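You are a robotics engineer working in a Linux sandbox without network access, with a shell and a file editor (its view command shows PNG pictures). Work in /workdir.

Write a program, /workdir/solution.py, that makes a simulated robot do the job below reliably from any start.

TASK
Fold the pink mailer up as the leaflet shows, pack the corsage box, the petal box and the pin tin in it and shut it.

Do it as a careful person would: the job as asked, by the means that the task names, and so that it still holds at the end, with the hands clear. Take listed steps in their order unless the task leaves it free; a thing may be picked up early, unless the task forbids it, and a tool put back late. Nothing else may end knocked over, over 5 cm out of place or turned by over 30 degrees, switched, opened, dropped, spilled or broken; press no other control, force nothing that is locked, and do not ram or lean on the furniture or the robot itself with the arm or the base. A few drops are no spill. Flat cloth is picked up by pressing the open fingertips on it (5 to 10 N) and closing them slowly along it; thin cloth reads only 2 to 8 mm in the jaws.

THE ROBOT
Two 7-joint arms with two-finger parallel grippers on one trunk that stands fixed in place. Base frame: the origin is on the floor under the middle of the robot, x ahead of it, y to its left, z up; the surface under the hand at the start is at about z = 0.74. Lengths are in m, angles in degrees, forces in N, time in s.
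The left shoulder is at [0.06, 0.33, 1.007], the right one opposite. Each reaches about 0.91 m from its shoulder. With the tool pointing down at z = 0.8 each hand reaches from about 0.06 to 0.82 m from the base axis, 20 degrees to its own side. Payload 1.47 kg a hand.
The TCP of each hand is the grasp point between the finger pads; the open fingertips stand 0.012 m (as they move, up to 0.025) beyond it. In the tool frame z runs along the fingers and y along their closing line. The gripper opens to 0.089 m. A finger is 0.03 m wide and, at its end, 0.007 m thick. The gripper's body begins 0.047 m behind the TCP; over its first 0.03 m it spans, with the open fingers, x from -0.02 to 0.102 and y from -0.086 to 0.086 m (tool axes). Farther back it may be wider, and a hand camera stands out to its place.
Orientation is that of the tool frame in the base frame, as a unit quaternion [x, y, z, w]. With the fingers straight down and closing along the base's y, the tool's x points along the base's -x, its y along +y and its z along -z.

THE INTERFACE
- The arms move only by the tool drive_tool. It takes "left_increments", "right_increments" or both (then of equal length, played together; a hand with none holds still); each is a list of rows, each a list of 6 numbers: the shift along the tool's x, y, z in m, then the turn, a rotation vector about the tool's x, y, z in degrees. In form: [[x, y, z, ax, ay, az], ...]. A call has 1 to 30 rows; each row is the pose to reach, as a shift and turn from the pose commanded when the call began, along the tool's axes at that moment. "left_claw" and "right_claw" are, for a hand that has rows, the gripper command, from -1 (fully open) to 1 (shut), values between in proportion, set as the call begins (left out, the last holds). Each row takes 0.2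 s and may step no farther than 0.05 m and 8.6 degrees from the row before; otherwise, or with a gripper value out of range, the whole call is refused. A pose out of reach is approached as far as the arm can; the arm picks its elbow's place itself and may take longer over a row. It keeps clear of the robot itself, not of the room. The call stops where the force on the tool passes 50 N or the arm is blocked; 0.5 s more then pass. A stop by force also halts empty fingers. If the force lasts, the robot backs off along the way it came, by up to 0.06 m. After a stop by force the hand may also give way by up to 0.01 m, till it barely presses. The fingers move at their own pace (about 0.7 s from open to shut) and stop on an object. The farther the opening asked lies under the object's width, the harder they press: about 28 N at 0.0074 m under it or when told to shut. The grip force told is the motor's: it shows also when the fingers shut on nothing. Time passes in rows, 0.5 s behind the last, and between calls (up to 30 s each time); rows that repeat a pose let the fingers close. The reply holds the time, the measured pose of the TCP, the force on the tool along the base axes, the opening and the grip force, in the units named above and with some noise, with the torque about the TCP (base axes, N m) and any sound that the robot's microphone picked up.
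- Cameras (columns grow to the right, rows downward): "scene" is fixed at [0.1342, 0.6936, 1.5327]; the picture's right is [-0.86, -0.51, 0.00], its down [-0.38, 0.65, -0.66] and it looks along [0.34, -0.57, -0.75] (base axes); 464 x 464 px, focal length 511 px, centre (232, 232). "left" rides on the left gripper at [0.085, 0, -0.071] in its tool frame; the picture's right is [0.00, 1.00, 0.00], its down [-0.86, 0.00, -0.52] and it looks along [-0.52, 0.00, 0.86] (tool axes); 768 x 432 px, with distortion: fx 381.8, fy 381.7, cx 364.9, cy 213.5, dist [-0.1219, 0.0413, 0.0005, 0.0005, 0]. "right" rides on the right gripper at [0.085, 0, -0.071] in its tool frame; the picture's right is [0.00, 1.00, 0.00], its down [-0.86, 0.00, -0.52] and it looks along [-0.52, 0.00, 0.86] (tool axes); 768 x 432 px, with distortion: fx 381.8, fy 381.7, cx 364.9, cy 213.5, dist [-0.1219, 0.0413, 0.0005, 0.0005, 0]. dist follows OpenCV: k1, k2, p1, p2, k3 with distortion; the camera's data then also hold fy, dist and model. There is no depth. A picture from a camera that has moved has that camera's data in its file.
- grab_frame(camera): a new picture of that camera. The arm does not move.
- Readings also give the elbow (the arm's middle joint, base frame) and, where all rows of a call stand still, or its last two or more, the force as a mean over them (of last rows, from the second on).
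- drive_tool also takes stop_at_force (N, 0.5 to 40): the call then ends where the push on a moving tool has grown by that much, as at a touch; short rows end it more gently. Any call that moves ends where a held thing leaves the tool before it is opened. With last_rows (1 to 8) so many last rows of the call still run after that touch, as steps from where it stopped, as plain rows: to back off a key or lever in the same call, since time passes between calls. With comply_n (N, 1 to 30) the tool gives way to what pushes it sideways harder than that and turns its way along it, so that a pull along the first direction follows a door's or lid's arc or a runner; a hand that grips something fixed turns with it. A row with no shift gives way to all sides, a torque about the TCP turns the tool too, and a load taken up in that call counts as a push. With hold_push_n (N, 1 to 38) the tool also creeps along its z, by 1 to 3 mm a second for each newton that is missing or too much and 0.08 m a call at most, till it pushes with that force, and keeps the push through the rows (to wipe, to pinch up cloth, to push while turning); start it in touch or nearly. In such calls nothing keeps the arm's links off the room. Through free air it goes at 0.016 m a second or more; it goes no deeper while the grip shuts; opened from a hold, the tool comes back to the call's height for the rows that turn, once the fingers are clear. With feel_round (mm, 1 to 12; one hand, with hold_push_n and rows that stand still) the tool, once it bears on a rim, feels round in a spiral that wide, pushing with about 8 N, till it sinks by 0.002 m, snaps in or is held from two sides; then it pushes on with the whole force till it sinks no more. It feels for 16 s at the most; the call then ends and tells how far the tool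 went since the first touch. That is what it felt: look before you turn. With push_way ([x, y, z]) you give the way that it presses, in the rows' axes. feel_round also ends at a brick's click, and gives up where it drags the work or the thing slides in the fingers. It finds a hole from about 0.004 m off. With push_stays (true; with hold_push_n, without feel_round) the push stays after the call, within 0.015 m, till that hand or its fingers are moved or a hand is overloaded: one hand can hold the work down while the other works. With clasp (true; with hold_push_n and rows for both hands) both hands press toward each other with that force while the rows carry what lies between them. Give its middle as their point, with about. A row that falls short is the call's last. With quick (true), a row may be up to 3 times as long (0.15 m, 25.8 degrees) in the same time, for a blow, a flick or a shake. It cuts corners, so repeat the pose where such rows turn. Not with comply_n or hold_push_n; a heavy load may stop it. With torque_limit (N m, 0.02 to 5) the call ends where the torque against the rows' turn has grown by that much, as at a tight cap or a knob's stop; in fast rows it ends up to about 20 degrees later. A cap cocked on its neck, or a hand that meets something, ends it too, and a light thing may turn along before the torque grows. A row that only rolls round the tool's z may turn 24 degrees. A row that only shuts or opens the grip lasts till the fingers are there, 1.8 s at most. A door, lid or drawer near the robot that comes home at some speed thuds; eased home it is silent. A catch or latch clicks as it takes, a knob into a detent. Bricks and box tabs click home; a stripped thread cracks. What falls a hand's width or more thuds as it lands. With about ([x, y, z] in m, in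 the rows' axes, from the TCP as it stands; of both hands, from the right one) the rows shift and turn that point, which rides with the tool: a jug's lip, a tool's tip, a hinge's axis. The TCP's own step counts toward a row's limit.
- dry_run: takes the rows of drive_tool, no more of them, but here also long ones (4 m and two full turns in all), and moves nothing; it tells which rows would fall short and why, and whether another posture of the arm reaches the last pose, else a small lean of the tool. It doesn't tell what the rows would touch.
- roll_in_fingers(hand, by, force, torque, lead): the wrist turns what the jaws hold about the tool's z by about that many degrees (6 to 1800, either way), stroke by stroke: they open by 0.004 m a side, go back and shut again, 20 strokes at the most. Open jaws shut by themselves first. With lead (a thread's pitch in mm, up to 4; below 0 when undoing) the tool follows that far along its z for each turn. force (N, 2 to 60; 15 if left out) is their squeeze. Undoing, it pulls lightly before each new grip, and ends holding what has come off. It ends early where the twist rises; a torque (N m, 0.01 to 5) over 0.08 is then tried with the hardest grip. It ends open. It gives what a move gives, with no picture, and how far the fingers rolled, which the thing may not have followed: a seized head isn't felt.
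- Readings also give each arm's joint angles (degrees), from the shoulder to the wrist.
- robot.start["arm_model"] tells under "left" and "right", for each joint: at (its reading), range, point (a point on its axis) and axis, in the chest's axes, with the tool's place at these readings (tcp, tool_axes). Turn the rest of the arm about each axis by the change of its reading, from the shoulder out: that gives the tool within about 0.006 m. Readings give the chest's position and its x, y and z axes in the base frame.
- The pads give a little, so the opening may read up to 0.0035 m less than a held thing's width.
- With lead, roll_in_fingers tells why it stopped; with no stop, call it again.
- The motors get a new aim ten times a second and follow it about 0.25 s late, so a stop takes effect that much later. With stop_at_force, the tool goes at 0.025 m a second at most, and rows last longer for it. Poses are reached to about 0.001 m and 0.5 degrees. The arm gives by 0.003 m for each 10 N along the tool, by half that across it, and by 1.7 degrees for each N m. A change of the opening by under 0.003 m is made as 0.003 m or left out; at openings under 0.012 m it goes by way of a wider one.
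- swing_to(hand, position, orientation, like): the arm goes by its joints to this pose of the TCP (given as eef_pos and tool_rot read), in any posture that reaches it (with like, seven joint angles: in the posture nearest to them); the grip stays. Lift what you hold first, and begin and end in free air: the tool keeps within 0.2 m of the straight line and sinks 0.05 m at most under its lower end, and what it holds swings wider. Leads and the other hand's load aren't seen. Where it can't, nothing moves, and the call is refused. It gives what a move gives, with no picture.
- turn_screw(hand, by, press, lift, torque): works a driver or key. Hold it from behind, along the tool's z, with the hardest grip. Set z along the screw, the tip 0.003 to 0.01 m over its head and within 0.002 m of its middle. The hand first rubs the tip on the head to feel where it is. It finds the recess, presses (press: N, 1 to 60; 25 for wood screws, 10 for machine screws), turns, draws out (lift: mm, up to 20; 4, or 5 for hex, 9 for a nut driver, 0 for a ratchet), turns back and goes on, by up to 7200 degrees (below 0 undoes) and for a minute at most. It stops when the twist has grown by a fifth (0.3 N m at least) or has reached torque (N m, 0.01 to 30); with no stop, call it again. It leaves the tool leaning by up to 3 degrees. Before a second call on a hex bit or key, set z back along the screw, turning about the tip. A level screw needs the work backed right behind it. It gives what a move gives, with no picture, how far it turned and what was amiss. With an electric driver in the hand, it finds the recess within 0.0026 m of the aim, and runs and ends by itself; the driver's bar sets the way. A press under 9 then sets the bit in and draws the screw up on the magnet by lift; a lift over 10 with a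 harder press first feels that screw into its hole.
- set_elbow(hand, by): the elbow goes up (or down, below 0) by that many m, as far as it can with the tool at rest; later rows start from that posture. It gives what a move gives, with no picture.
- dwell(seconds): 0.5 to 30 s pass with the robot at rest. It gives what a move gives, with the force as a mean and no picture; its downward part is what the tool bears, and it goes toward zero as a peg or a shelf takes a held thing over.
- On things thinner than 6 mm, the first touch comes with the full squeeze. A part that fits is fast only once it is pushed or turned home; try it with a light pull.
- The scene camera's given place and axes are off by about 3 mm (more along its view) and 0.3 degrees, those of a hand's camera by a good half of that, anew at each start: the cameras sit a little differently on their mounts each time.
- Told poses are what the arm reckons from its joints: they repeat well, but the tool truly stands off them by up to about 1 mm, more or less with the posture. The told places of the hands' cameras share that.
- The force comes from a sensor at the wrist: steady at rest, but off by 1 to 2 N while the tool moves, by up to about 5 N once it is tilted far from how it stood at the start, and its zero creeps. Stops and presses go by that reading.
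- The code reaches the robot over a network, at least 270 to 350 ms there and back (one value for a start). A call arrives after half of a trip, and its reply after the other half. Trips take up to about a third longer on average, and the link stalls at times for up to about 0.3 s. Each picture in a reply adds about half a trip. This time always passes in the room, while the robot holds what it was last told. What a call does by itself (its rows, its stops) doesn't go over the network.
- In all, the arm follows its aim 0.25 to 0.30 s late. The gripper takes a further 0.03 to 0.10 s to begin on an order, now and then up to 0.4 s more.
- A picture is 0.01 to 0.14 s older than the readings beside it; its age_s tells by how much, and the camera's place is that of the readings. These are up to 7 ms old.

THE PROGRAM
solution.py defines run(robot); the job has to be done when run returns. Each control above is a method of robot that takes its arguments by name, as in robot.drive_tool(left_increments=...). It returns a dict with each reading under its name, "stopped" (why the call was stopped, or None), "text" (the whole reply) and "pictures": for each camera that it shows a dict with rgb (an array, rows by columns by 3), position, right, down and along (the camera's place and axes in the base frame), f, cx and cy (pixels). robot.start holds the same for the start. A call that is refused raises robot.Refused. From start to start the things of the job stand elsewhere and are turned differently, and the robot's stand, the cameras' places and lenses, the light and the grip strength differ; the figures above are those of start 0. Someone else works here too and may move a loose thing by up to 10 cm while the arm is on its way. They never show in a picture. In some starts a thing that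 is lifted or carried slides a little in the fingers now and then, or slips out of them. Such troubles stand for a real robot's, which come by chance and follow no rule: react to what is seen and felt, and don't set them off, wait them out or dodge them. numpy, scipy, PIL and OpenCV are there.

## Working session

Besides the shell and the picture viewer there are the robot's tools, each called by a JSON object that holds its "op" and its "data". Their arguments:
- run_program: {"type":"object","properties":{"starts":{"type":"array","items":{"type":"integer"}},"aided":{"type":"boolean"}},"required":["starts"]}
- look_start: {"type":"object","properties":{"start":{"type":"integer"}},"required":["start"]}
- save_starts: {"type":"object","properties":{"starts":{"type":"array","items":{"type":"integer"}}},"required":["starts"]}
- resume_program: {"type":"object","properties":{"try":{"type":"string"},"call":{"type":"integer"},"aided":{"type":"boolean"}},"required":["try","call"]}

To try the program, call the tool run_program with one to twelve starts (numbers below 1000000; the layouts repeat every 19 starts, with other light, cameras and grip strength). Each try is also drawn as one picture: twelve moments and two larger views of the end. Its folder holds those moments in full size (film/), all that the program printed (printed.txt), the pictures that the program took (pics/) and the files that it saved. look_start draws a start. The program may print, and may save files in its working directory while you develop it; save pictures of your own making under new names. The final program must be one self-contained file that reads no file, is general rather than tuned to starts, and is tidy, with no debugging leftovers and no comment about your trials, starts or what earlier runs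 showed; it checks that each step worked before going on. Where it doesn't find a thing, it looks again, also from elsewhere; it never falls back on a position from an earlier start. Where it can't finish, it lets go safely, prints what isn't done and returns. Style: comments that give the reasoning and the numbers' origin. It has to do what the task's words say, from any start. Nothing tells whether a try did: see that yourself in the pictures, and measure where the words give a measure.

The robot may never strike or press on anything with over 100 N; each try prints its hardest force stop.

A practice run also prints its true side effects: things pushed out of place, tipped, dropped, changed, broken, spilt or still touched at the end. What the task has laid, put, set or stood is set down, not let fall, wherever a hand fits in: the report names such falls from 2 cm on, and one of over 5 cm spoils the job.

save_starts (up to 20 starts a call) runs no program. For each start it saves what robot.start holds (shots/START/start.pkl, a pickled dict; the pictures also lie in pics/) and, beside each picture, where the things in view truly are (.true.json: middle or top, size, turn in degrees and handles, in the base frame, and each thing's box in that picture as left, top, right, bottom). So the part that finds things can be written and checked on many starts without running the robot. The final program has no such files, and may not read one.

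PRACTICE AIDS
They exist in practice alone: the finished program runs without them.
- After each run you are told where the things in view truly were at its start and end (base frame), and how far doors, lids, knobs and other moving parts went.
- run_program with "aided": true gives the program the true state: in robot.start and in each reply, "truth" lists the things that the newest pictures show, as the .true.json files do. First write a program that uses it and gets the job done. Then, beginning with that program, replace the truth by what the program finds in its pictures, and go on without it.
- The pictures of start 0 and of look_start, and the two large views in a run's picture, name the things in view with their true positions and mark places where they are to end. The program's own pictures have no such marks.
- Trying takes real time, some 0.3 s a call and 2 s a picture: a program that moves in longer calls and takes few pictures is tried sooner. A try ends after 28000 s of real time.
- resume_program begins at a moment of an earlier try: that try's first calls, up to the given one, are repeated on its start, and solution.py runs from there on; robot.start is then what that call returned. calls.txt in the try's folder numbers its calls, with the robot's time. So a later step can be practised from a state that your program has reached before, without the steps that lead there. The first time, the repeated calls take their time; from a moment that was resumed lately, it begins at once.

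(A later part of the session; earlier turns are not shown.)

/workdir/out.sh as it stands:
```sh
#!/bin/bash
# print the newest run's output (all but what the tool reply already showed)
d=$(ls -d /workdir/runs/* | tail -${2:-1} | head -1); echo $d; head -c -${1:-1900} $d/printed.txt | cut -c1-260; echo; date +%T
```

{"op": "resume_program", "data": {"try": "025_start0", "call": 55, "aided": true}}

```text
start 0: the program ran to its end; ended at 283 s after 76 calls; force stops 0; side effects: mailer front is still touched; mailer left side is still touched; mailer left inner is still touched; picture: runs/028_start0/film.png
truly, at the start (base frame, m): pink mailer middle [0.419, 0.2, 0.741], turned -79.0 degrees; corsage box middle [0.517, -0.177, 0.756], turned -90.0 degrees; pink mailer inside top [0.423, 0.201, 0.743], turned -79.0 degrees; petal box middle [0.432, -0.177, 0.755], turned -90.0 degrees; pin tin middle [0.347, -0.177, 0.754], turned -90.0 degrees; order board middle [0.432, -0.177, 0.743], turned -90.0 degrees; pink mailer front wall middle [0.328, 0.183, 0.741], turned to 0.0 degrees (shut 90.0, open 0.0); pink mailer back wall middle [0.511, 0.217, 0.741], turned to -0.0 degrees (shut 90.0, open 0.0); pink mailer left outer wall middle [0.394, 0.333, 0.741], turned to 0.0 degrees (shut 90.0, open 0.0); pink mailer left front ear middle [0.306, 0.309, 0.741], turned to -0.0 degrees (shut 90.0, open 0.0); pink mailer right outer wall middle [0.444, 0.067, 0.741], turned to 0.0 degrees (shut 90.0, open 0.0); pink mailer left back ear middle [0.486, 0.342, 0.741], turned to 0.0 degrees (shut 90.0, open 0.0); pink mailer left wall top middle [0.388, 0.367, 0.741], turned to 0.0 degrees (shut 90.0, open 0.0); pink mailer right front ear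 middle [0.352, 0.058, 0.741], turned to -0.0 degrees (shut 90.0, open 0.0); pink mailer right back ear middle [0.533, 0.092, 0.741], turned to 0.0 degrees (shut 90.0, open 0.0); pink mailer right wall top middle [0.45, 0.033, 0.741], turned to 0.0 degrees (shut 90.0, open 0.0)
truly, at the end (base frame, m): pink mailer middle [0.483, 0.192, 0.741], turned -88.0 degrees; pink mailer inside top [0.487, 0.192, 0.743], turned -88.0 degrees; pink mailer left inner wall middle [0.481, 0.268, 0.792], turned to 104.7 degrees (shut 90.0, open 0.0); pink mailer left wall top middle [0.48, 0.295, 0.808], turned to 22.4 degrees (shut 90.0, open 0.0); pink mailer left outer wall middle [0.48, 0.295, 0.773], turned to 89.2 degrees (shut 90.0, open 0.0); pink mailer right front ear middle [0.452, 0.09, 0.772], turned to 87.6 degrees (shut 90.0, open 0.0); pink mailer front wall middle [0.421, 0.19, 0.773], turned to 89.9 degrees (shut 90.0, open 0.0); pink mailer left back ear middle [0.524, 0.293, 0.778], turned to 89.3 degrees (shut 90.0, open 0.0); pink mailer right outer wall middle [0.487, 0.065, 0.762], turned to 41.2 degrees (shut 90.0, open 0.0); pink mailer right back ear middle [0.531, 0.089, 0.778], turned to 81.9 degrees (shut 90.0, open 0.0); pink mailer left lid wing middle [0.571, 0.307, 0.863], turned to 28.5 degrees (shut 90.0, open 0.0); pink mailer back wall middle [0.554, 0.194, 0.772], turned to 72.9 degrees (shut 90.0, open 0.0); pink mailer right inner wall middle [0.488, 0.014, 0.809], turned to 1.3 degrees (shut 90.0, open 0.0); pink mailer lid middle [0.585, 0.195, 0.858], turned to -4.1 degrees (shut 90.0, open 0.0); pink mailer right lid wing middle [0.588, 0.08, 0.859], turned to 0.6 degrees (shut 90.0, open 0.0); pink mailer tuck flap middle [0.616, 0.196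, 0.939], turned to 0.3 degrees (shut 90.0, open 0.0)
truly, parts that move: pink mailer front wall turns from 90 (shut) to 0 (open) degrees: 0 at the start, 0 to 90.3 on the way, 89.9 at the end; pink mailer back wall turns from 90 (shut) to 0 (open) degrees: -0 at the start, -0 to 92.2 on the way, 72.9 at the end; pink mailer left outer wall turns from 90 (shut) to 0 (open) degrees: 0 at the start, 0 to 90.4 on the way, 89.2 at the end; pink mailer left front ear turns from 90 (shut) to 0 (open) degrees: -0 at the start, -36 to 162.1 on the way, 89.5 at the end; pink mailer right outer wall turns from 90 (shut) to 0 (open) degrees: 0 at the start, 0 to 90.4 on the way, 41.2 at the end; pink mailer left back ear turns from 90 (shut) to 0 (open) degrees: 0 at the start, -36.9 to 158.3 on the way, 89.3 at the end; pink mailer left wall top turns from 90 (shut) to 0 (open) degrees: 0 at the start, 0 to 54.2 on the way, 22.4 at the end; pink mailer right front ear turns from 90 (shut) to 0 (open) degrees: -0 at the start, -36 to 169.6 on the way, 87.6 at the end
1.4 ROW=42.9 RWT=1.3
lifted     t=246.8 | l p=[-20.6 259.9  43.6] e=[-0.6  0.1 -0.4] F=[0.1 0.2 2.1] w=0.0 | r p=[-60.1 -68.8  61.2] e=[ 1.4  0.6 -0.6] F=[-0.1 -0.1  0.2] w=2.8 | BW=77.8 FW=89.6 LFE=83.9 LIW=1.1 LOW=0.5 LWT=1.1 RBE=81.6 RFE=87.7 RIW=1.3 ROW=42.6 RWT=1.3
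([0.482, 0.189, 0.765], 2.0, 13)
   q ([-96, 38, 53, 131, 30, 50, -67], [0.08, 0.54, 1.22]) ([-85, -44, 121, 122, 112, 64, -125], [0.08, -0.1, 1.2])
   T ([0.482, 0.189, 0.765], -88.0, 13) BW=78 FW=90 LFE=84 LIW=1 LOW=0 LWT=1 RBE=82 RFE=88 RIW=1 ROW=43 RWT=1
under      t=248.3 | l p=[-19.9 215.   39.9] e=[ 0.1  0.2 -0.1] F=[-0.2  0.6  2.2] w=0.0 | BW=77.8 FW=89.5 LFE=83.9 LIW=1.1 LOW=0.5 LWT=1.1 RBE=81.6 RFE=87.7 RIW=1.3 ROW=42.6 RWT=1.3
down       t=251.6 | l p=[-20.5 192.8  62.8] e=[-0.5  0.4 -1. ] F=[-0.1  0.6  1. ] w=0.0 | r p=[-60.9 -54.6  50.7] e=[0.6 1.4 2.7] F=[-2.5  0.1  8.3] w=3.2 | FW=90.0 LBE=81.6 LFE=85.1 LIW=6.2 LOW=33.4 LWT=7.1 RBE=81.6 RFE=87.6 RIW=1.3 ROW=42.5 RWT=1.3
([0.481, 0.193, 0.742], 2.0, 0)
up         t=255.0 | l p=[-19.8  97.7  96. ] e=[ 0.2  0.8 -0.3] F=[-0.   2.2  2.7] w=0.0 | r p=[-60.3 -54.7  50.9] e=[1.2 1.3 2.9] F=[-1.3  0.6  7.9] w=3.2 | FW=90.1 LBE=90.4 LFE=90.0 LIW=6.5 LLW=7.1 LOW=90.4 LWT=8.9 RBE=81.6 RFE=87.6 ROW=42.5 RWT=1.3
([0.482, 0.193, 0.742], 2.0, 0)
rest       t=258.0 | BW=78.0 FW=90.1 LFE=86.2 LIW=1.4 LWT=1.3 lid=-8.4 RBE=81.6 RFE=87.6 RIW=1.3 ROW=42.5 RWT=1.3
nudge      t=263.0 | l p=[ 65.3 135.6 129.5] e=[ 0.3  0.6 -0.5] F=[0.2 0.7 1.2] w=0.0 | BW=92.2 FW=90.3 LBE=88.1 LIW=1.4 LLW=9.3 LWT=1.3 RBE=88.2 RFE=87.6 RIW=1.3 ROW=41.2 RWT=1.3
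nudged     t=265.8 | BW=92.2 FW=90.0 LIW=1.4 LLW=7.7 lid=-1.9 RBE=88.1 RFE=87.6 RIW=1.3 RLW=0.7 ROW=41.2 RWT=1.3
   q ([-92, 27, 57, 137, 33, 38, -63], [0.1, 0.49, 1.25]) ([-80, -49, 118, 115, 100, 58, -110], [0.07, -0.09, 1.18])
top        t=276.6 | l p=[-3.7 59.6 71.9] e=[ 1.3 -0.4  1.9] F=[3.  0.2 5.2] w=43.7 | FW=89.9 LBE=98.7 LFE=90.0 LIW=27.1 LLW=28.5 LOW=90.4 LWT=54.2 RBE=81.9 RFE=87.6 ROW=41.2 RWT=1.3
z55        t=279.0 | l p=[-3.5 62.5 58.4] e=[ 1.5 -1.   3.4] F=[ 2.  -0.1  8.3] w=43.7 | FW=89.9 LBE=93.8 LFE=89.8 LIW=76.5 LLW=28.5 LOW=90.2 LWT=36.5 RBE=81.9 RFE=87.6 ROW=41.2 RWT=1.3
z30        t=281.1 | l p=[ 1.  62.  42.7] e=[ 6.  -1.5 12.7] F=[ 0.1  0.1 24.6] w=52.0 | FW=89.8 LBE=89.2 LFE=89.5 LIW=99.9 LLW=28.5 LOW=89.0 LWT=25.6 RBE=81.9 RFE=87.6 ROW=41.2 RWT=1.3
   T ([0.483, 0.192, 0.741], -88.0, 0) BW=73 FW=90 LBE=89 LFE=90 LIW=104 LLW=28 LOW=89 LWT=22 lid=-4 RBE=82 RFE=88 RIW=1 RLW=1 ROW=41 RWT=1
```

```bash
cd /workdir && ./out.sh | cut -c1-230
```

```text
/workdir/runs/028_start0
   q ([-55, 24, 30, 106, 16, 77, -176], [0.17, 0.45, 1.26]) ([-93, -28, 149, 122, 69, 28, -91], [0.1, -0.16, 1.24])
   T ([0.48, 0.193, 0.741], -88.0, 0) BW=87 FW=87 LBE=-37 LLW=7 lid=-8 RFE=-36 RLW=1
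take       t=135.7 | r p=[-61.8 -55.7  51.3] e=[-0.3  0.3 -0.7] F=[-0.2  0.   0.4] w=2.8 | BW=85.5 FW=89.7 LLW=7.2 lid=-8.2 RBE=-36.8 RFE=-35.9
   q ([-40, 59, 31, 77, 18, 78, -166], [0.29, 0.48, 1.12]) ([-104, -32, 149, 115, 85, 37, -112], [0.13, -0.15, 1.23])
in         t=142.4 | l p=[ 86.  131.5  17.9] e=[ 0.   0.9 -1.1] F=[-1.4  0.3  0.5] w=0.0 | BW=85.3 FW=89.8 LBE=-13.1 LFE=-36.0 LOW=0.5 lid=-8.2 RBE=-36.8 RFE=-35.9 RLW=0.7
a172       t=147.2 | l p=[40.4 67.2 18.9] e=[-0.6  0.7 -0.1] F=[-0.6  0.1  0.5] w=0.0 | BW=80.7 FW=89.7 LBE=158.3 LFE=-36.0 LOW=0.5 lid=-8.2 RBE=-36.1 RFE=-35.9 RLW=0.7
     rest 81.9 ([0.48, 0.193, 0.741], 2.0, 0)
   q ([-142, 28, 145, 165, -33, 33, -111], [-0.0, 0.42, 1.28]) ([-105, -32, 151, 115, 85, 37, -112], [0.14, -0.15, 1.23])
in         t=156.3 | l p=[-102.    99.9   17.8] e=[-0.5  0.6 -1.2] F=[ 0.1 -0.   0.5] w=0.0 | BW=80.8 FW=89.9 LBE=81.9 LFE=-36.0 LOW=0.4 lid=-8.2 RBE=-34.0 RFE=-35.9 RLW=0.7
a164       t=161.9 | l p=[-34.8  71.5  18. ] e=[ 0.3  1.4 -1. ] F=[-0.1  0.9 -0.3] w=0.0 | BW=80.7 FW=89.9 LBE=81.8 LFE=162.1 LLW=7.2 LOW=0.4 lid=-8.2 RBE=-33.8 RFE=-35.9
     rest 84.3 ([0.481, 0.193, 0.742], 2.0, 0)
   T ([0.48, 0.193, 0.742], -88.0, 0) FW=87 LBE=82 LFE=84 LLW=7 lid=-8 RBE=-34 RFE=-36 RLW=1
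take       t=179.2 | l p=[-61.6  56.6  51.2] e=[-0.1  0.6 -0.8] F=[-0.6  0.3  1.3] w=2.8 | BW=80.6 FW=90.0 LBE=81.8 LFE=84.1 RBE=-33.5 RLW=0.7
   q ([-79, 18, 76, 150, 35, 31, -123], [0.13, 0.42, 1.28]) ([-143, -64, 147, 68, 85, 83, -165], [0.3, -0.18, 1.09])
in         t=186.6 | r p=[  86.1 -129.6   17.9] e=[ 0.2  1.  -1.1] F=[ 0.8 -0.3 -0.1] w=0.0 | BW=80.9 FW=90.3 LBE=81.8 LFE=84.1 RBE=-5.2 RLW=0.7
a172       t=191.6 | r p=[ 41.3 -64.8  18.6] e=[ 0.3  1.6 -0.4] F=[-0.9  0.3  0.4] w=0.0 | BW=77.5 FW=90.2 LBE=81.8 LFE=84.1 lid=-8.4 RBE=158.7 RLW=0.7
     rest 83.5 ([0.482, 0.193, 0.741], 2.0, 0)
   q ([-79, 18, 76, 150, 35, 31, -123], [0.13, 0.42, 1.28]) ([-55, -68, 93, 115, 69, 69, -134], [-0.05, -0.08, 1.11])
in         t=200.4 | r p=[-101.1  -99.1   17.9] e=[ 0.4  0.2 -1.1] F=[0.  0.2 0. ] w=0.0 | BW=77.2 FW=90.2 LBE=81.8 LFE=84.1 RBE=81.9 RFE=-35.9
a164       t=205.9 | r p=[-35.1 -69.5  17.9] e=[ 0.   0.5 -1.1] F=[0.8 0.1 0.5] w=0.0 | BW=77.2 FW=90.0 LBE=81.8 LFE=84.1 RBE=81.9 RFE=169.6
     rest 88.2 ([0.483, 0.193, 0.742], 2.0, 0)
lifted     t=216.0 | l p=[-61.   68.8  81.9] e=[ 0.5 -0.3 -1.4] F=[-0.6  0.2  1.2] w=2.8 | r p=[ -18.8 -259.    42.5] e=[ 1.2  0.8 -1.5] F=[ 0.1 -0.   0.1] w=0.0 | BW=77.4 FW=81.7 LBE=81.6 LFE=83.9 LOW=5.7 LWT=2.4 RFE=87.9
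([0.481, 0.196, 0.775], 2.0, 14)
   q ([-92, 22, 80, 148, 37, 42, -129], [0.11, 0.45, 1.28]) ([-97, -37, 113, 145, 121, 74, -75], [0.13, -0.14, 1.23])
   T ([0.481, 0.196, 0.775], -88.0, 14) BW=77 FW=82 LBE=82 LFE=84 LOW=6 LWT=2 RFE=88
under      t=217.6 | r p=[ -18.7 -213.4   38.2] e=[ 1.3  1.4 -1.8] F=[-0.1  0.2  0. ] w=0.0 | BW=77.4 FW=81.7 LBE=81.6 LFE=83.9 LOW=5.7 LWT=2.4 RFE=87.9
down       t=220.9 | l p=[-60.8  56.5  50.6] e=[0.7 0.5 2.6] F=[-3.4  1.7 14.9] w=3.2 | r p=[ -19.1 -191.9   63.2] e=[ 0.9  0.5 -0.6] F=[-0.2 -0.6 -0.5] w=0.0 | BW=77.4 FW=90.2 LBE=81.6 LFE=83.9 LOW=0.8 LWT=1.1 RBE=81.9 RFE=87.9 R
([0.481, 0.193, 0.742], 2.0, 0)
up         t=224.2 | l p=[-60.7  56.5  50.5] e=[0.8 0.5 2.5] F=[-2.7  1.  13.7] w=3.2 | r p=[-19.1 -97.9  95.1] e=[ 0.9 -1.  -1.2] F=[-0.6 -3.1  0.2] w=0.0 | FW=90.2 LBE=81.6 LFE=83.9 LOW=0.8 LWT=1.1 RBE=90.6 RFE=90.1 RIW=6.6 RLW=
([0.482, 0.193, 0.742], 2.0, 0)
rest       t=227.0 | BW=77.4 FW=90.2 LBE=81.6 LFE=83.9 LIW=1.2 LOW=0.8 LWT=1.1 RFE=88.0 RIW=1.4 RWT=1.3
   T ([0.481, 0.193, 0.741], -88.0, 0) LFE=84 LIW=1 LLW=7 LOW=1 LWT=1 RBE=82 RFE=88 RIW=1 RLW=1 ROW=43 RWT=1
take       t=242.8 | r p=[-60.7 -55.4  51.1] e=[ 0.8  0.6 -0.9] F=[0.2 0.2 0.3] w=2.8 | BW=77.3 FW=89.8 LFE=83.9 LIW=1.2 LLW=7.1 LWT=1.1 RBE=81.9 RFE=87.9 RIW=1.4 ROW=42.9 RWT=1.3
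lifted     t=246.8 | l p=[-20.6 259.9  43.6] e=[-0.6  0.1 -0.4] F=[0.1 0.2 2.1] w=0.0 | r p=[-60.1 -68.8  61.2] e=[ 1.4  0.6 -0.6] F=[-0.1 -0.1  0.2] w=2.8 | BW=77.8 FW=89.6 LFE=83.9 LIW=1.1 LOW=0.5 LWT=1.1 RBE=81.6 RFE=87.7 RIW=1
([0.482, 0.189, 0.765], 2.0, 13)
   q ([-96, 38, 53, 131, 30, 50, -67], [0.08, 0.54, 1.22]) ([-85, -44, 121, 122, 112, 64, -125], [0.08, -0.1, 1.2])
   T ([0.482, 0.189, 0.765], -88.0, 13) BW=78 FW=90 LFE=84 LIW=1 LOW=0 LWT=1 RBE=82 RFE=88 RIW=1 ROW=43 RWT=1
under      t=248.3 | l p=[-19.9 215.   39.9] e=[ 0.1  0.2 -0.1] F=[-0.

18:18:33
```

```bash
cd /workdir; cat dev/base.py; cat dev/s2.py
```

```text
import math
import numpy as np
import cv2
from scipy.spatial.transform import Rotation as Rot

def rx(a): return Rot.from_euler('x', a, degrees=True).as_matrix()
def ry(a): return Rot.from_euler('y', a, degrees=True).as_matrix()
def rz(a): return Rot.from_euler('z', a, degrees=True).as_matrix()
def V(*a): return np.array(a, float)
def cs(a): return V(math.cos(math.radians(a)), math.sin(math.radians(a)))
DOWN0 = np.diag([1., -1, -1])
OPEN = 0.0889
HANDS = ('left', 'right')
def tip_z(w): return -0.0299 + math.sqrt(0.055**2 - (w / 2 - 0.009)**2)
def claw_for(w): return float(np.clip(1 - 2 * w / OPEN, -1, 1))

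class Pose:
    """point `at` (tool frame) is at p; az = heading of the camera side; lean = where the wrist leans (deg)."""
    def __init__(self, p, az, lean=(0, 0), at=(0, 0, 0)):
        self.p, self.az, self.lean, self.at = V(*p), float(az), V(*lean), V(*at)
        self.R = Rot.from_rotvec([-self.lean[1], self.lean[0], 0], degrees=True).as_matrix() @ rz(self.az) @ DOWN0
        self.tcp = self.p - self.R @ self.at
    def about(self, at): return Pose(self.tcp + self.R @ V(*at), self.az, self.lean, at)
    def moved(self, d): return Pose(self.p + V(*d), self.az, self.lean, self.at)
    def toward(self, b, s):
        a = self.about(b.at)
        return Pose(a.p + s * (b.p - a.p), a.az + s * (b.az - a.az), a.lean + s * (b.lean - a.lean), b.at)
    def turned(self, axis, angle, point):
        Q = Rot.from_rotvec(np.asarray(axis, float) * angle, degrees=True).as_matrix()
        return Pose.of(point + Q @ (self.tcp - point), Q @ self.R, self.az + angle * axis[2]).about(self.at)
    def put(self, p, at): return Pose(p, self.az, self.lean, at)
    @staticmethod
    def of(tcp, R, az_near):
        up = -R[:, 2]; s = math.hypot(up[0], up[1])
        lean = up[:2] / max(s, 1e-9) * math.degrees(math.atan2(s, up[2]))
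        x = Rot.from_rotvec([-lean[1], lean[0], 0], degrees=True).as_matrix().T @ R[:, 0]
        az = math.degrees(math.atan2(x[1], x[0]))
        return Pose(tcp, az_near + (az - az_near + 180) % 360 - 180, lean)

class Frame:
    def __init__(self, x, y, psi, z=0.74):
        self.o, self.psi, self.R = V(x, y, z), psi, rz(psi)
    def pt(self, *p): return self.o + self.R @ V(*p)
    def vec(self, *d): return self.R @ V(*d)
    def local(self, p): return (np.asarray(p) - self.o) @ self.R
    def pose(self, p, az, lean=(0, 0), at=(0, 0, 0)):
        return Pose(self.pt(*p), az + self.psi, self.R[:2, :2] @ V(*lean), at)

def turn_between(A, B): return math.degrees(Rot.from_matrix(A.T @ B).magnitude())

class Rig:
    def __init__(self, robot):
        self.r = robot
        self.last = robot.start
        self.cmd = {}
        for h in HANDS: self.sync(h)
    def pose(self, h):
        p = V(*self.last[h + '_eef_pos'])
        s = 1 if h == 'left' else -1
        q = self.last[h + '_joint angles']
        near = self.cmd[h].az if h in self.cmd else math.degrees(math.atan2(p[1] - s * 0.33, p[0] - 0.06)) + s * q[6]
        return Pose.of(p, Rot.from_quat(self.last[h + '_tool_rot']).as_matrix(), near)
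    def sync(self, h): self.cmd[h] = self.pose(h).about(self.cmd[h].at if h in self.cmd else (0, 0, 0))
    def force(self, h): return np.array(self.last[h + '_force'], float)
    def play(self, paths, claws=None, **kw):
        n = max(len(v) for v in paths.values())
        paths = {h: list(v) + [v[-1]] * (n - len(v)) for h, v in paths.items()}
        for i in range(0, n, 30):
            args = dict(kw)
            for h, v in paths.items():
                c = self.cmd[h]
                args[h + '_increments'] = [[float(x) for x in np.r_[c.R.T @ (b.tcp - c.tcp), Rot.from_matrix(c.R.T @ b.R).as_rotvec(degrees=True)]] for b in v[i:i + 30]]
                if claws and h in claws: args[h + '_claw'] = float(claws[h])
            self.last = self.r.drive_tool(**args)
            for l in self.last['text'].split('\n'):
                if l.strip() and 'joints allow' not in l and not l.startswith(('left_', 'right_', 'time', 'chest', 'truth', 'stopped')): print('   >>', l[:260])
            for h, v in paths.items():
                self.cmd[h] = v[i:i + 30][-1]
            if self.last['stopped'] or 'out of reach' in self.last['text']:
                if self.last['stopped'] and 'as much as was asked' not in self.last['stopped']: print('stopped:', self.last['stopped'])
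                for h in paths: self.sync(h)
                break
        return self.last
    def settle(self, h):
        self.go(h, self.cmd[h].moved((0, 0, 0.003))); self.sync(h)
    def line(self, a, b, step=0.04, turn=8.0):
        n = max(1, math.ceil(np.linalg.norm(b.tcp - a.tcp) / step), math.ceil(abs(b.az - a.az) / turn))
        while True:
            out = [a.toward(b, k / n) for k in range(n + 1)]
            if all(np.linalg.norm(u.tcp - v.tcp) <= step + 1e-6 and turn_between(u.R, v.R) <= turn + 1e-6 for u, v in zip(out, out[1:])):
                return out[1:]
            n += 1
    def route(self, h, pts, step=0.04, turn=8.0):
        out = []; a = self.cmd[h]
        for b in pts:
            out += self.line(a, b, step, turn); a = b
        return out
    def go(self, h, *pts, step=0.04, turn=8.0, claw=None, **kw):
        return self.play({h: self.route(h, pts, step, turn)}, None if claw is None else {h: claw}, **kw)
    def both(self, L, R, step=0.04, turn=8.0, claws=None, **kw):
        return self.play({'left': self.route('left', L, step, turn), 'right': self.route('right', R, step, turn)}, claws, **kw)

    # ---- debugging
    def show(self, tag, M, hands=HANDS, at=None):
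        s = '%-10s t=%.1f' % (tag, self.last['time'])
        for h in hands:
            c = self.cmd[h]; m = self.pose(h).about(c.at)
            s += ' | %s p=%s e=%s F=%s w=%.1f' % (h[0], np.round(M.local(m.p) * 1000, 1), np.round(M.R.T @ (m.p - c.p) * 1000, 1), np.round(M.R.T @ self.force(h), 1), self.last[h + '_opening'] * 1000)
        for k in self.last:
            if 'sound' in k or 'click' in k or 'leant' in k or 'short' in k: s += ' ## %s %s' % (k, self.last[k])
        s += ' | ' + self.angles(self.last.get('truth', []))
        print(s)
    def angles(self, T):
        ab = lambda n: ''.join(w[0] for w in n.split()[2:]).upper() if n != 'pink mailer lid' else 'lid'
        return ' '.join('%s=%.1f' % (ab(t['name']), t['now']) for t in sorted(T, key=lambda t: t['name']) if 'now' in t and abs(t['now']) > 0.3)
    def joints(self):
        print('   q', *[(np.round(self.last[h + '_joint angles']).astype(int).tolist(), np.round(self.last[h + '_elbow'], 2).tolist()) for h in HANDS])
    def truth(self, *cams, quiet=False):
        T = {}
        for c in cams:
            r = self.r.grab_frame(camera=c)
            for t in r.get('truth', []): T[t['name'].replace('pink mailer ', '')] = t
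        ab = lambda n: ''.join(w[0] for w in n.split()).upper() if n != 'lid' else 'lid'
        if not quiet:
            m = T.get('pink mailer')
            print('   T', (m['centre'], m['yaw'], m['tilt']) if m else None, ' '.join('%s=%.0f' % (ab(n), t['now']) for n, t in sorted(T.items()) if 'now' in t and abs(t['now']) > 0.4))
        return T
def ang(g, n):
    for t in g.last['truth']:
        if t['name'] == 'pink mailer ' + n: return t['now']
def frame(T):
    if isinstance(T, list): T = {t['name']: t for t in T}
    c = T['pink mailer']['centre']; return Frame(c[0], c[1], (T['pink mailer']['yaw'] + 270) % 360 - 180)
def where(g):
    for t in g.last.get('truth', []):
        if t['name'] == 'pink mailer': return t['centre'], (t['yaw'] + 270) % 360 - 180, t['tilt']
HAND = {1: 'left', -1: 'right'}
LIKE = {1: [-10, 0, 10, 120, 0, 70], -1: [-30, 10, 80, 110, -10, 70]}
def swing(g, s, P):
    h = HAND[s]; head = math.degrees(math.atan2(P.tcp[1] - s * 0.33, P.tcp[0] - 0.06))
    g.last = g.r.swing_to(hand=h, position=[float(x) for x in P.tcp], orientation=[float(x) for x in Rot.from_matrix(P.R).as_quat()], like=LIKE[s] + [s * (P.az - head)])
    g.cmd[h] = P; g.sync(h); g.joints()
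def hold_pose(M, s): return M.pose((-0.0615, 0.056 * s, 0.052), -90 * s, (0, 35 * s))
def take_front(g, M, s):
    h = HAND[s]; P = hold_pose(M, s)
    up = P.moved((0, 0, 0.042))
    g.go(h, up.moved((0, 0, 0.04)), up, claw=claw_for(0.04))
    g.go(h, P, step=0.012)
    g.play({h: [P]}, {h: 1}); g.show('take', M, [h])
    return P
def let_front(g, M, s):
    h = HAND[s]; P = g.cmd[h]
    g.play({h: [P] * 3 + g.route(h, [P.moved((0, 0, 0.09))])}, {h: claw_for(0.03)})
EAR = {1: np.array([(-15, 15, 50), (0, 12, 50), (45, -8, 45), (90, -16, 32), (130, -18, 18), (165, -20, 10)], float),
       -1: np.array([(-65, -10, 0), (0, -10, 5), (45, -6, 18), (90, 0, 22), (130, 8, 16), (165, 12, 10)], float)}
def ear_pose(M, end, s, a):
    K = EAR[end]; c, sn = cs(a)
    P = M.pose((0, 0, 0), -145 * s, (np.interp(a, K[:, 0], K[:, 1]), s * np.interp(a, K[:, 0], K[:, 2])), TIP)
    u, n = M.vec(-end * sn, s * c, 0), M.vec(-end * c, -s * sn, 0)
    h = 0.015 * abs(n @ P.R[:, 0]) + 0.006 * abs(n @ P.R[:, 1]) + 0.0015
    return P.put(M.pt(end * 0.0615, s * 0.0999, 0.019) + 0.036 * u - h * n, TIP)
def ear(g, M, end, s, goals):
    h = HAND[s]; a0 = EAR[end][0, 0]
    name = '%s %s ear' % (h, 'back' if end > 0 else 'front')
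    A = ear_pose(M, end, s, a0)
    if end > 0: g.go(h, A.moved(M.vec(0.05, 0.07 * s, 0.07)), A.moved(M.vec(0.052, 0.04 * s, 0.015)), A.moved(M.vec(0.05, 0.006 * s, 0.0)), claw=1)
    else: g.go(h, A.moved((0, 0, 0.085)), A.moved((0, 0, 0.06)), claw=1)
    g.joints(); g.truth(h, quiet=True)
    g.go(h, A, step=0.015); g.show('in', M, [h])
    for a in goals:
        g.go(h, *[ear_pose(M, end, s, t) for t in np.linspace(a0, a, int(abs(a - a0) / 10) + 2)[1:]], step=0.012); g.show('a%d' % a, M, [h])
        a0 = a - 90
        g.go(h, *[ear_pose(M, end, s, t) for t in np.linspace(a, a0, 7)[1:]], step=0.015); print('     rest', ang(g, name), where(g))
    c = g.cmd[h]
    g.go(h, c.moved(-0.02 * c.R[:, 2]), c.moved(-0.02 * c.R[:, 2] + V(0, 0, 0.07)))
def ears(g, M, s):
    ear(g, M, 1, s, (172,))
    ear(g, M, -1, s, (164,))
def flap_pose(M, s, a, rho, lean, w=0.0, x=-0.02):
    """inner finger's outer tip edge on the outside of the flap that stands at angle a"""
    c, sn = cs(a)
    return M.pose((x, s * (0.1032 + rho * c + 0.002 * sn), 0.0015 + rho * sn - 0.002 * c), 0, (-22, s * lean), (0, s * (w / 2 + 0.006), tip_z(w)))
def raise_flap(g, M, s, P, far_flat):
    h, o = HAND[s], HAND[-s]
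    pivot, roll = (0.225, 11) if far_flat else (0.104, 13.5)
    R = lambda k: P.turned(M.vec(1, 0, 0), s * roll * k, M.pt(0, -s * pivot, 0))
    A = flap_pose(M, s, 20, 0.118, 52)
    out = A.moved(M.vec(0, 0.045 * s, 0.004))
    g.play({h: g.route(h, [out.moved((0, 0, 0.09)), out]), o: [R(k / 8) for k in range(9)]}, {h: 1}); g.show('lifted', M); print(where(g)); g.joints()
    g.go(h, A, step=0.02); T = g.truth(h); g.show('under', M, [h])
    F = lambda a: flap_pose(M, s, a, np.interp(a, (20, 60), (0.118, 0.095)), np.interp(a, (30, 90), (52, 25)))
    g.play({h: [F(20 + 2 * k) for k in range(1, 9)], o: [R(k / 8) for k in range(7, -1, -1)] + [P.moved((0, 0, -0.004))]}); g.show('down', M); print(where(g))
    g.go(h, *[F(a) for a in range(40, 96, 5)], step=0.012); g.show('up', M); print(where(g))
    g.go(h, *[F(a) for a in range(85, 29, -10)], F(35).moved(M.vec(0, 0.04 * s, 0.0)), F(35).moved(M.vec(0, 0.05 * s, 0.07))); g.show('rest', M, [])
def nudge(g, M, s):
    h = HAND[s]
    N = lambda x, y=0.135: M.pose((x, s * y, 0.13), 0, (5, s * 45), TIP)
    g.go(h, N(0.06, 0.21).moved((0, 0, 0.03)), N(0.135, 0.19), N(0.135), claw=1)
    g.go(h, N(0.065), step=0.012); g.show('nudge', M, [h])
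    g.go(h, N(0.105), N(0.105, 0.19), N(0.04, 0.22).moved((0, 0, 0.03)), step=0.025); g.show('nudged', M, [])
def roll_flap(g, M, s):
    h = HAND[s]; w = 0.042; X = -0.005
    Q = lambda y, z, lean, w=w: M.pose((X, s * y, z), 0, (-20, s * lean), (0, s * w / 2, tip_z(w)))
    arc = lambda a, lean: Q(0.1032 + 0.1 * cs(a)[0] + 0.009 * cs(a)[1], 0.0015 + 0.1 * cs(a)[1] - 0.004 * cs(a)[0], lean)
    top = lambda a, lean: Q(0.1 + 0.04 * cs(a)[0] + 0.008 * cs(a)[1], 0.07 + 0.034 * cs(a)[1], lean)
    A = arc(32, 38)
    g.go(h, A.moved(M.vec(0, 0.06 * s, 0.08)), A.moved(M.vec(0, 0.045 * s, 0.0)), claw=claw_for(w)); g.truth(h, quiet=True); g.joints()
    g.go(h, A, *[arc(a, np.interp(a, (32, 90), (38, 20))) for a in (45, 60, 75, 88)], step=0.012)
    g.go(h, *[top(a, (180 - a) / 4.5) for a in range(105, 181, 15)], step=0.006); g.show('top', M, [h])
    y = 0.1055 - w
    for z in (0.055, 0.03):
        g.go(h, Q(y, z, 0), step=0.005); g.show('z%d' % (z * 1000), M, [h])
        if g.force(h)[2] > 18: return
    for w2 in (0.032, 0.022, 0.013, 0):
        P = Q(0.1055 - max(w2, 0.0105), 0.03, 0, max(w2, 0.0105))
        g.play({h: [P] * 2}, {h: claw_for(w2)}); g.show('w%d' % (w2 * 1000), M, [h])
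    for k in (1, 2, 3):
        g.go(h, P.moved((0, 0, -0.006 * k)), step=0.002); g.show('d%d' % (6 * k), M, [h])
    g.go(h, P, step=0.006)
    g.play({h: [P] * 3}, {h: claw_for(0.025)}); g.show('open', M, [h])
    g.go(h, P.moved((0, 0, 0.1))); g.show('off', M, []); print(where(g))
def run(robot):
    g = Rig(robot)
    M = Frame(0.405, 0.193, 2)
    g.go('left', g.cmd['left'].moved((0, 0.05, 0.03)))
    swing(g, 1, M.pose((0.1, 0.26, 0.14), -145, (10, 35)))
    P = g.cmd['right']
    g.go('right', P.moved((0.075, 0, 0)), step=0.015)
    let_front(g, M, -1)
    M = look(g, 'right'); P = take_front(g, M, -1); g.go('right', P.moved((0, 0, -0.003)))
    ears(g, M, 1)
    g.go('right', P); let_front(g, M, -1)
    g.go('right', M.pose((0.02, -0.22, 0.13), 145, (10, -35)))
    M = look(g, 'left', 'scene'); P = take_front(g, M, 1); g.go('left', P.moved((0, 0, -0.003)))
    ears(g, M, -1)
    g.go('right', M.pose((-0.05, -0.2, 0.15), 90, (-10, -30)))
    raise_flap(g, M, -1, P, True)
    g.go('left', P); let_front(g, M, 1)
    g.go('left', M.pose((-0.03, 0.22, 0.15), -60, (-10, 35)))
    g.go('right', M.pose((-0.06, -0.15, 0.17), 70, (-5, -35)))
    M = look(g, 'right', 'scene'); P = take_front(g, M, -1)
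    raise_flap(g, M, 1, P, False)
    nudge(g, M, 1)
    roll_flap(g, M, 1)
    g.truth('scene', 'right', 'left')
```

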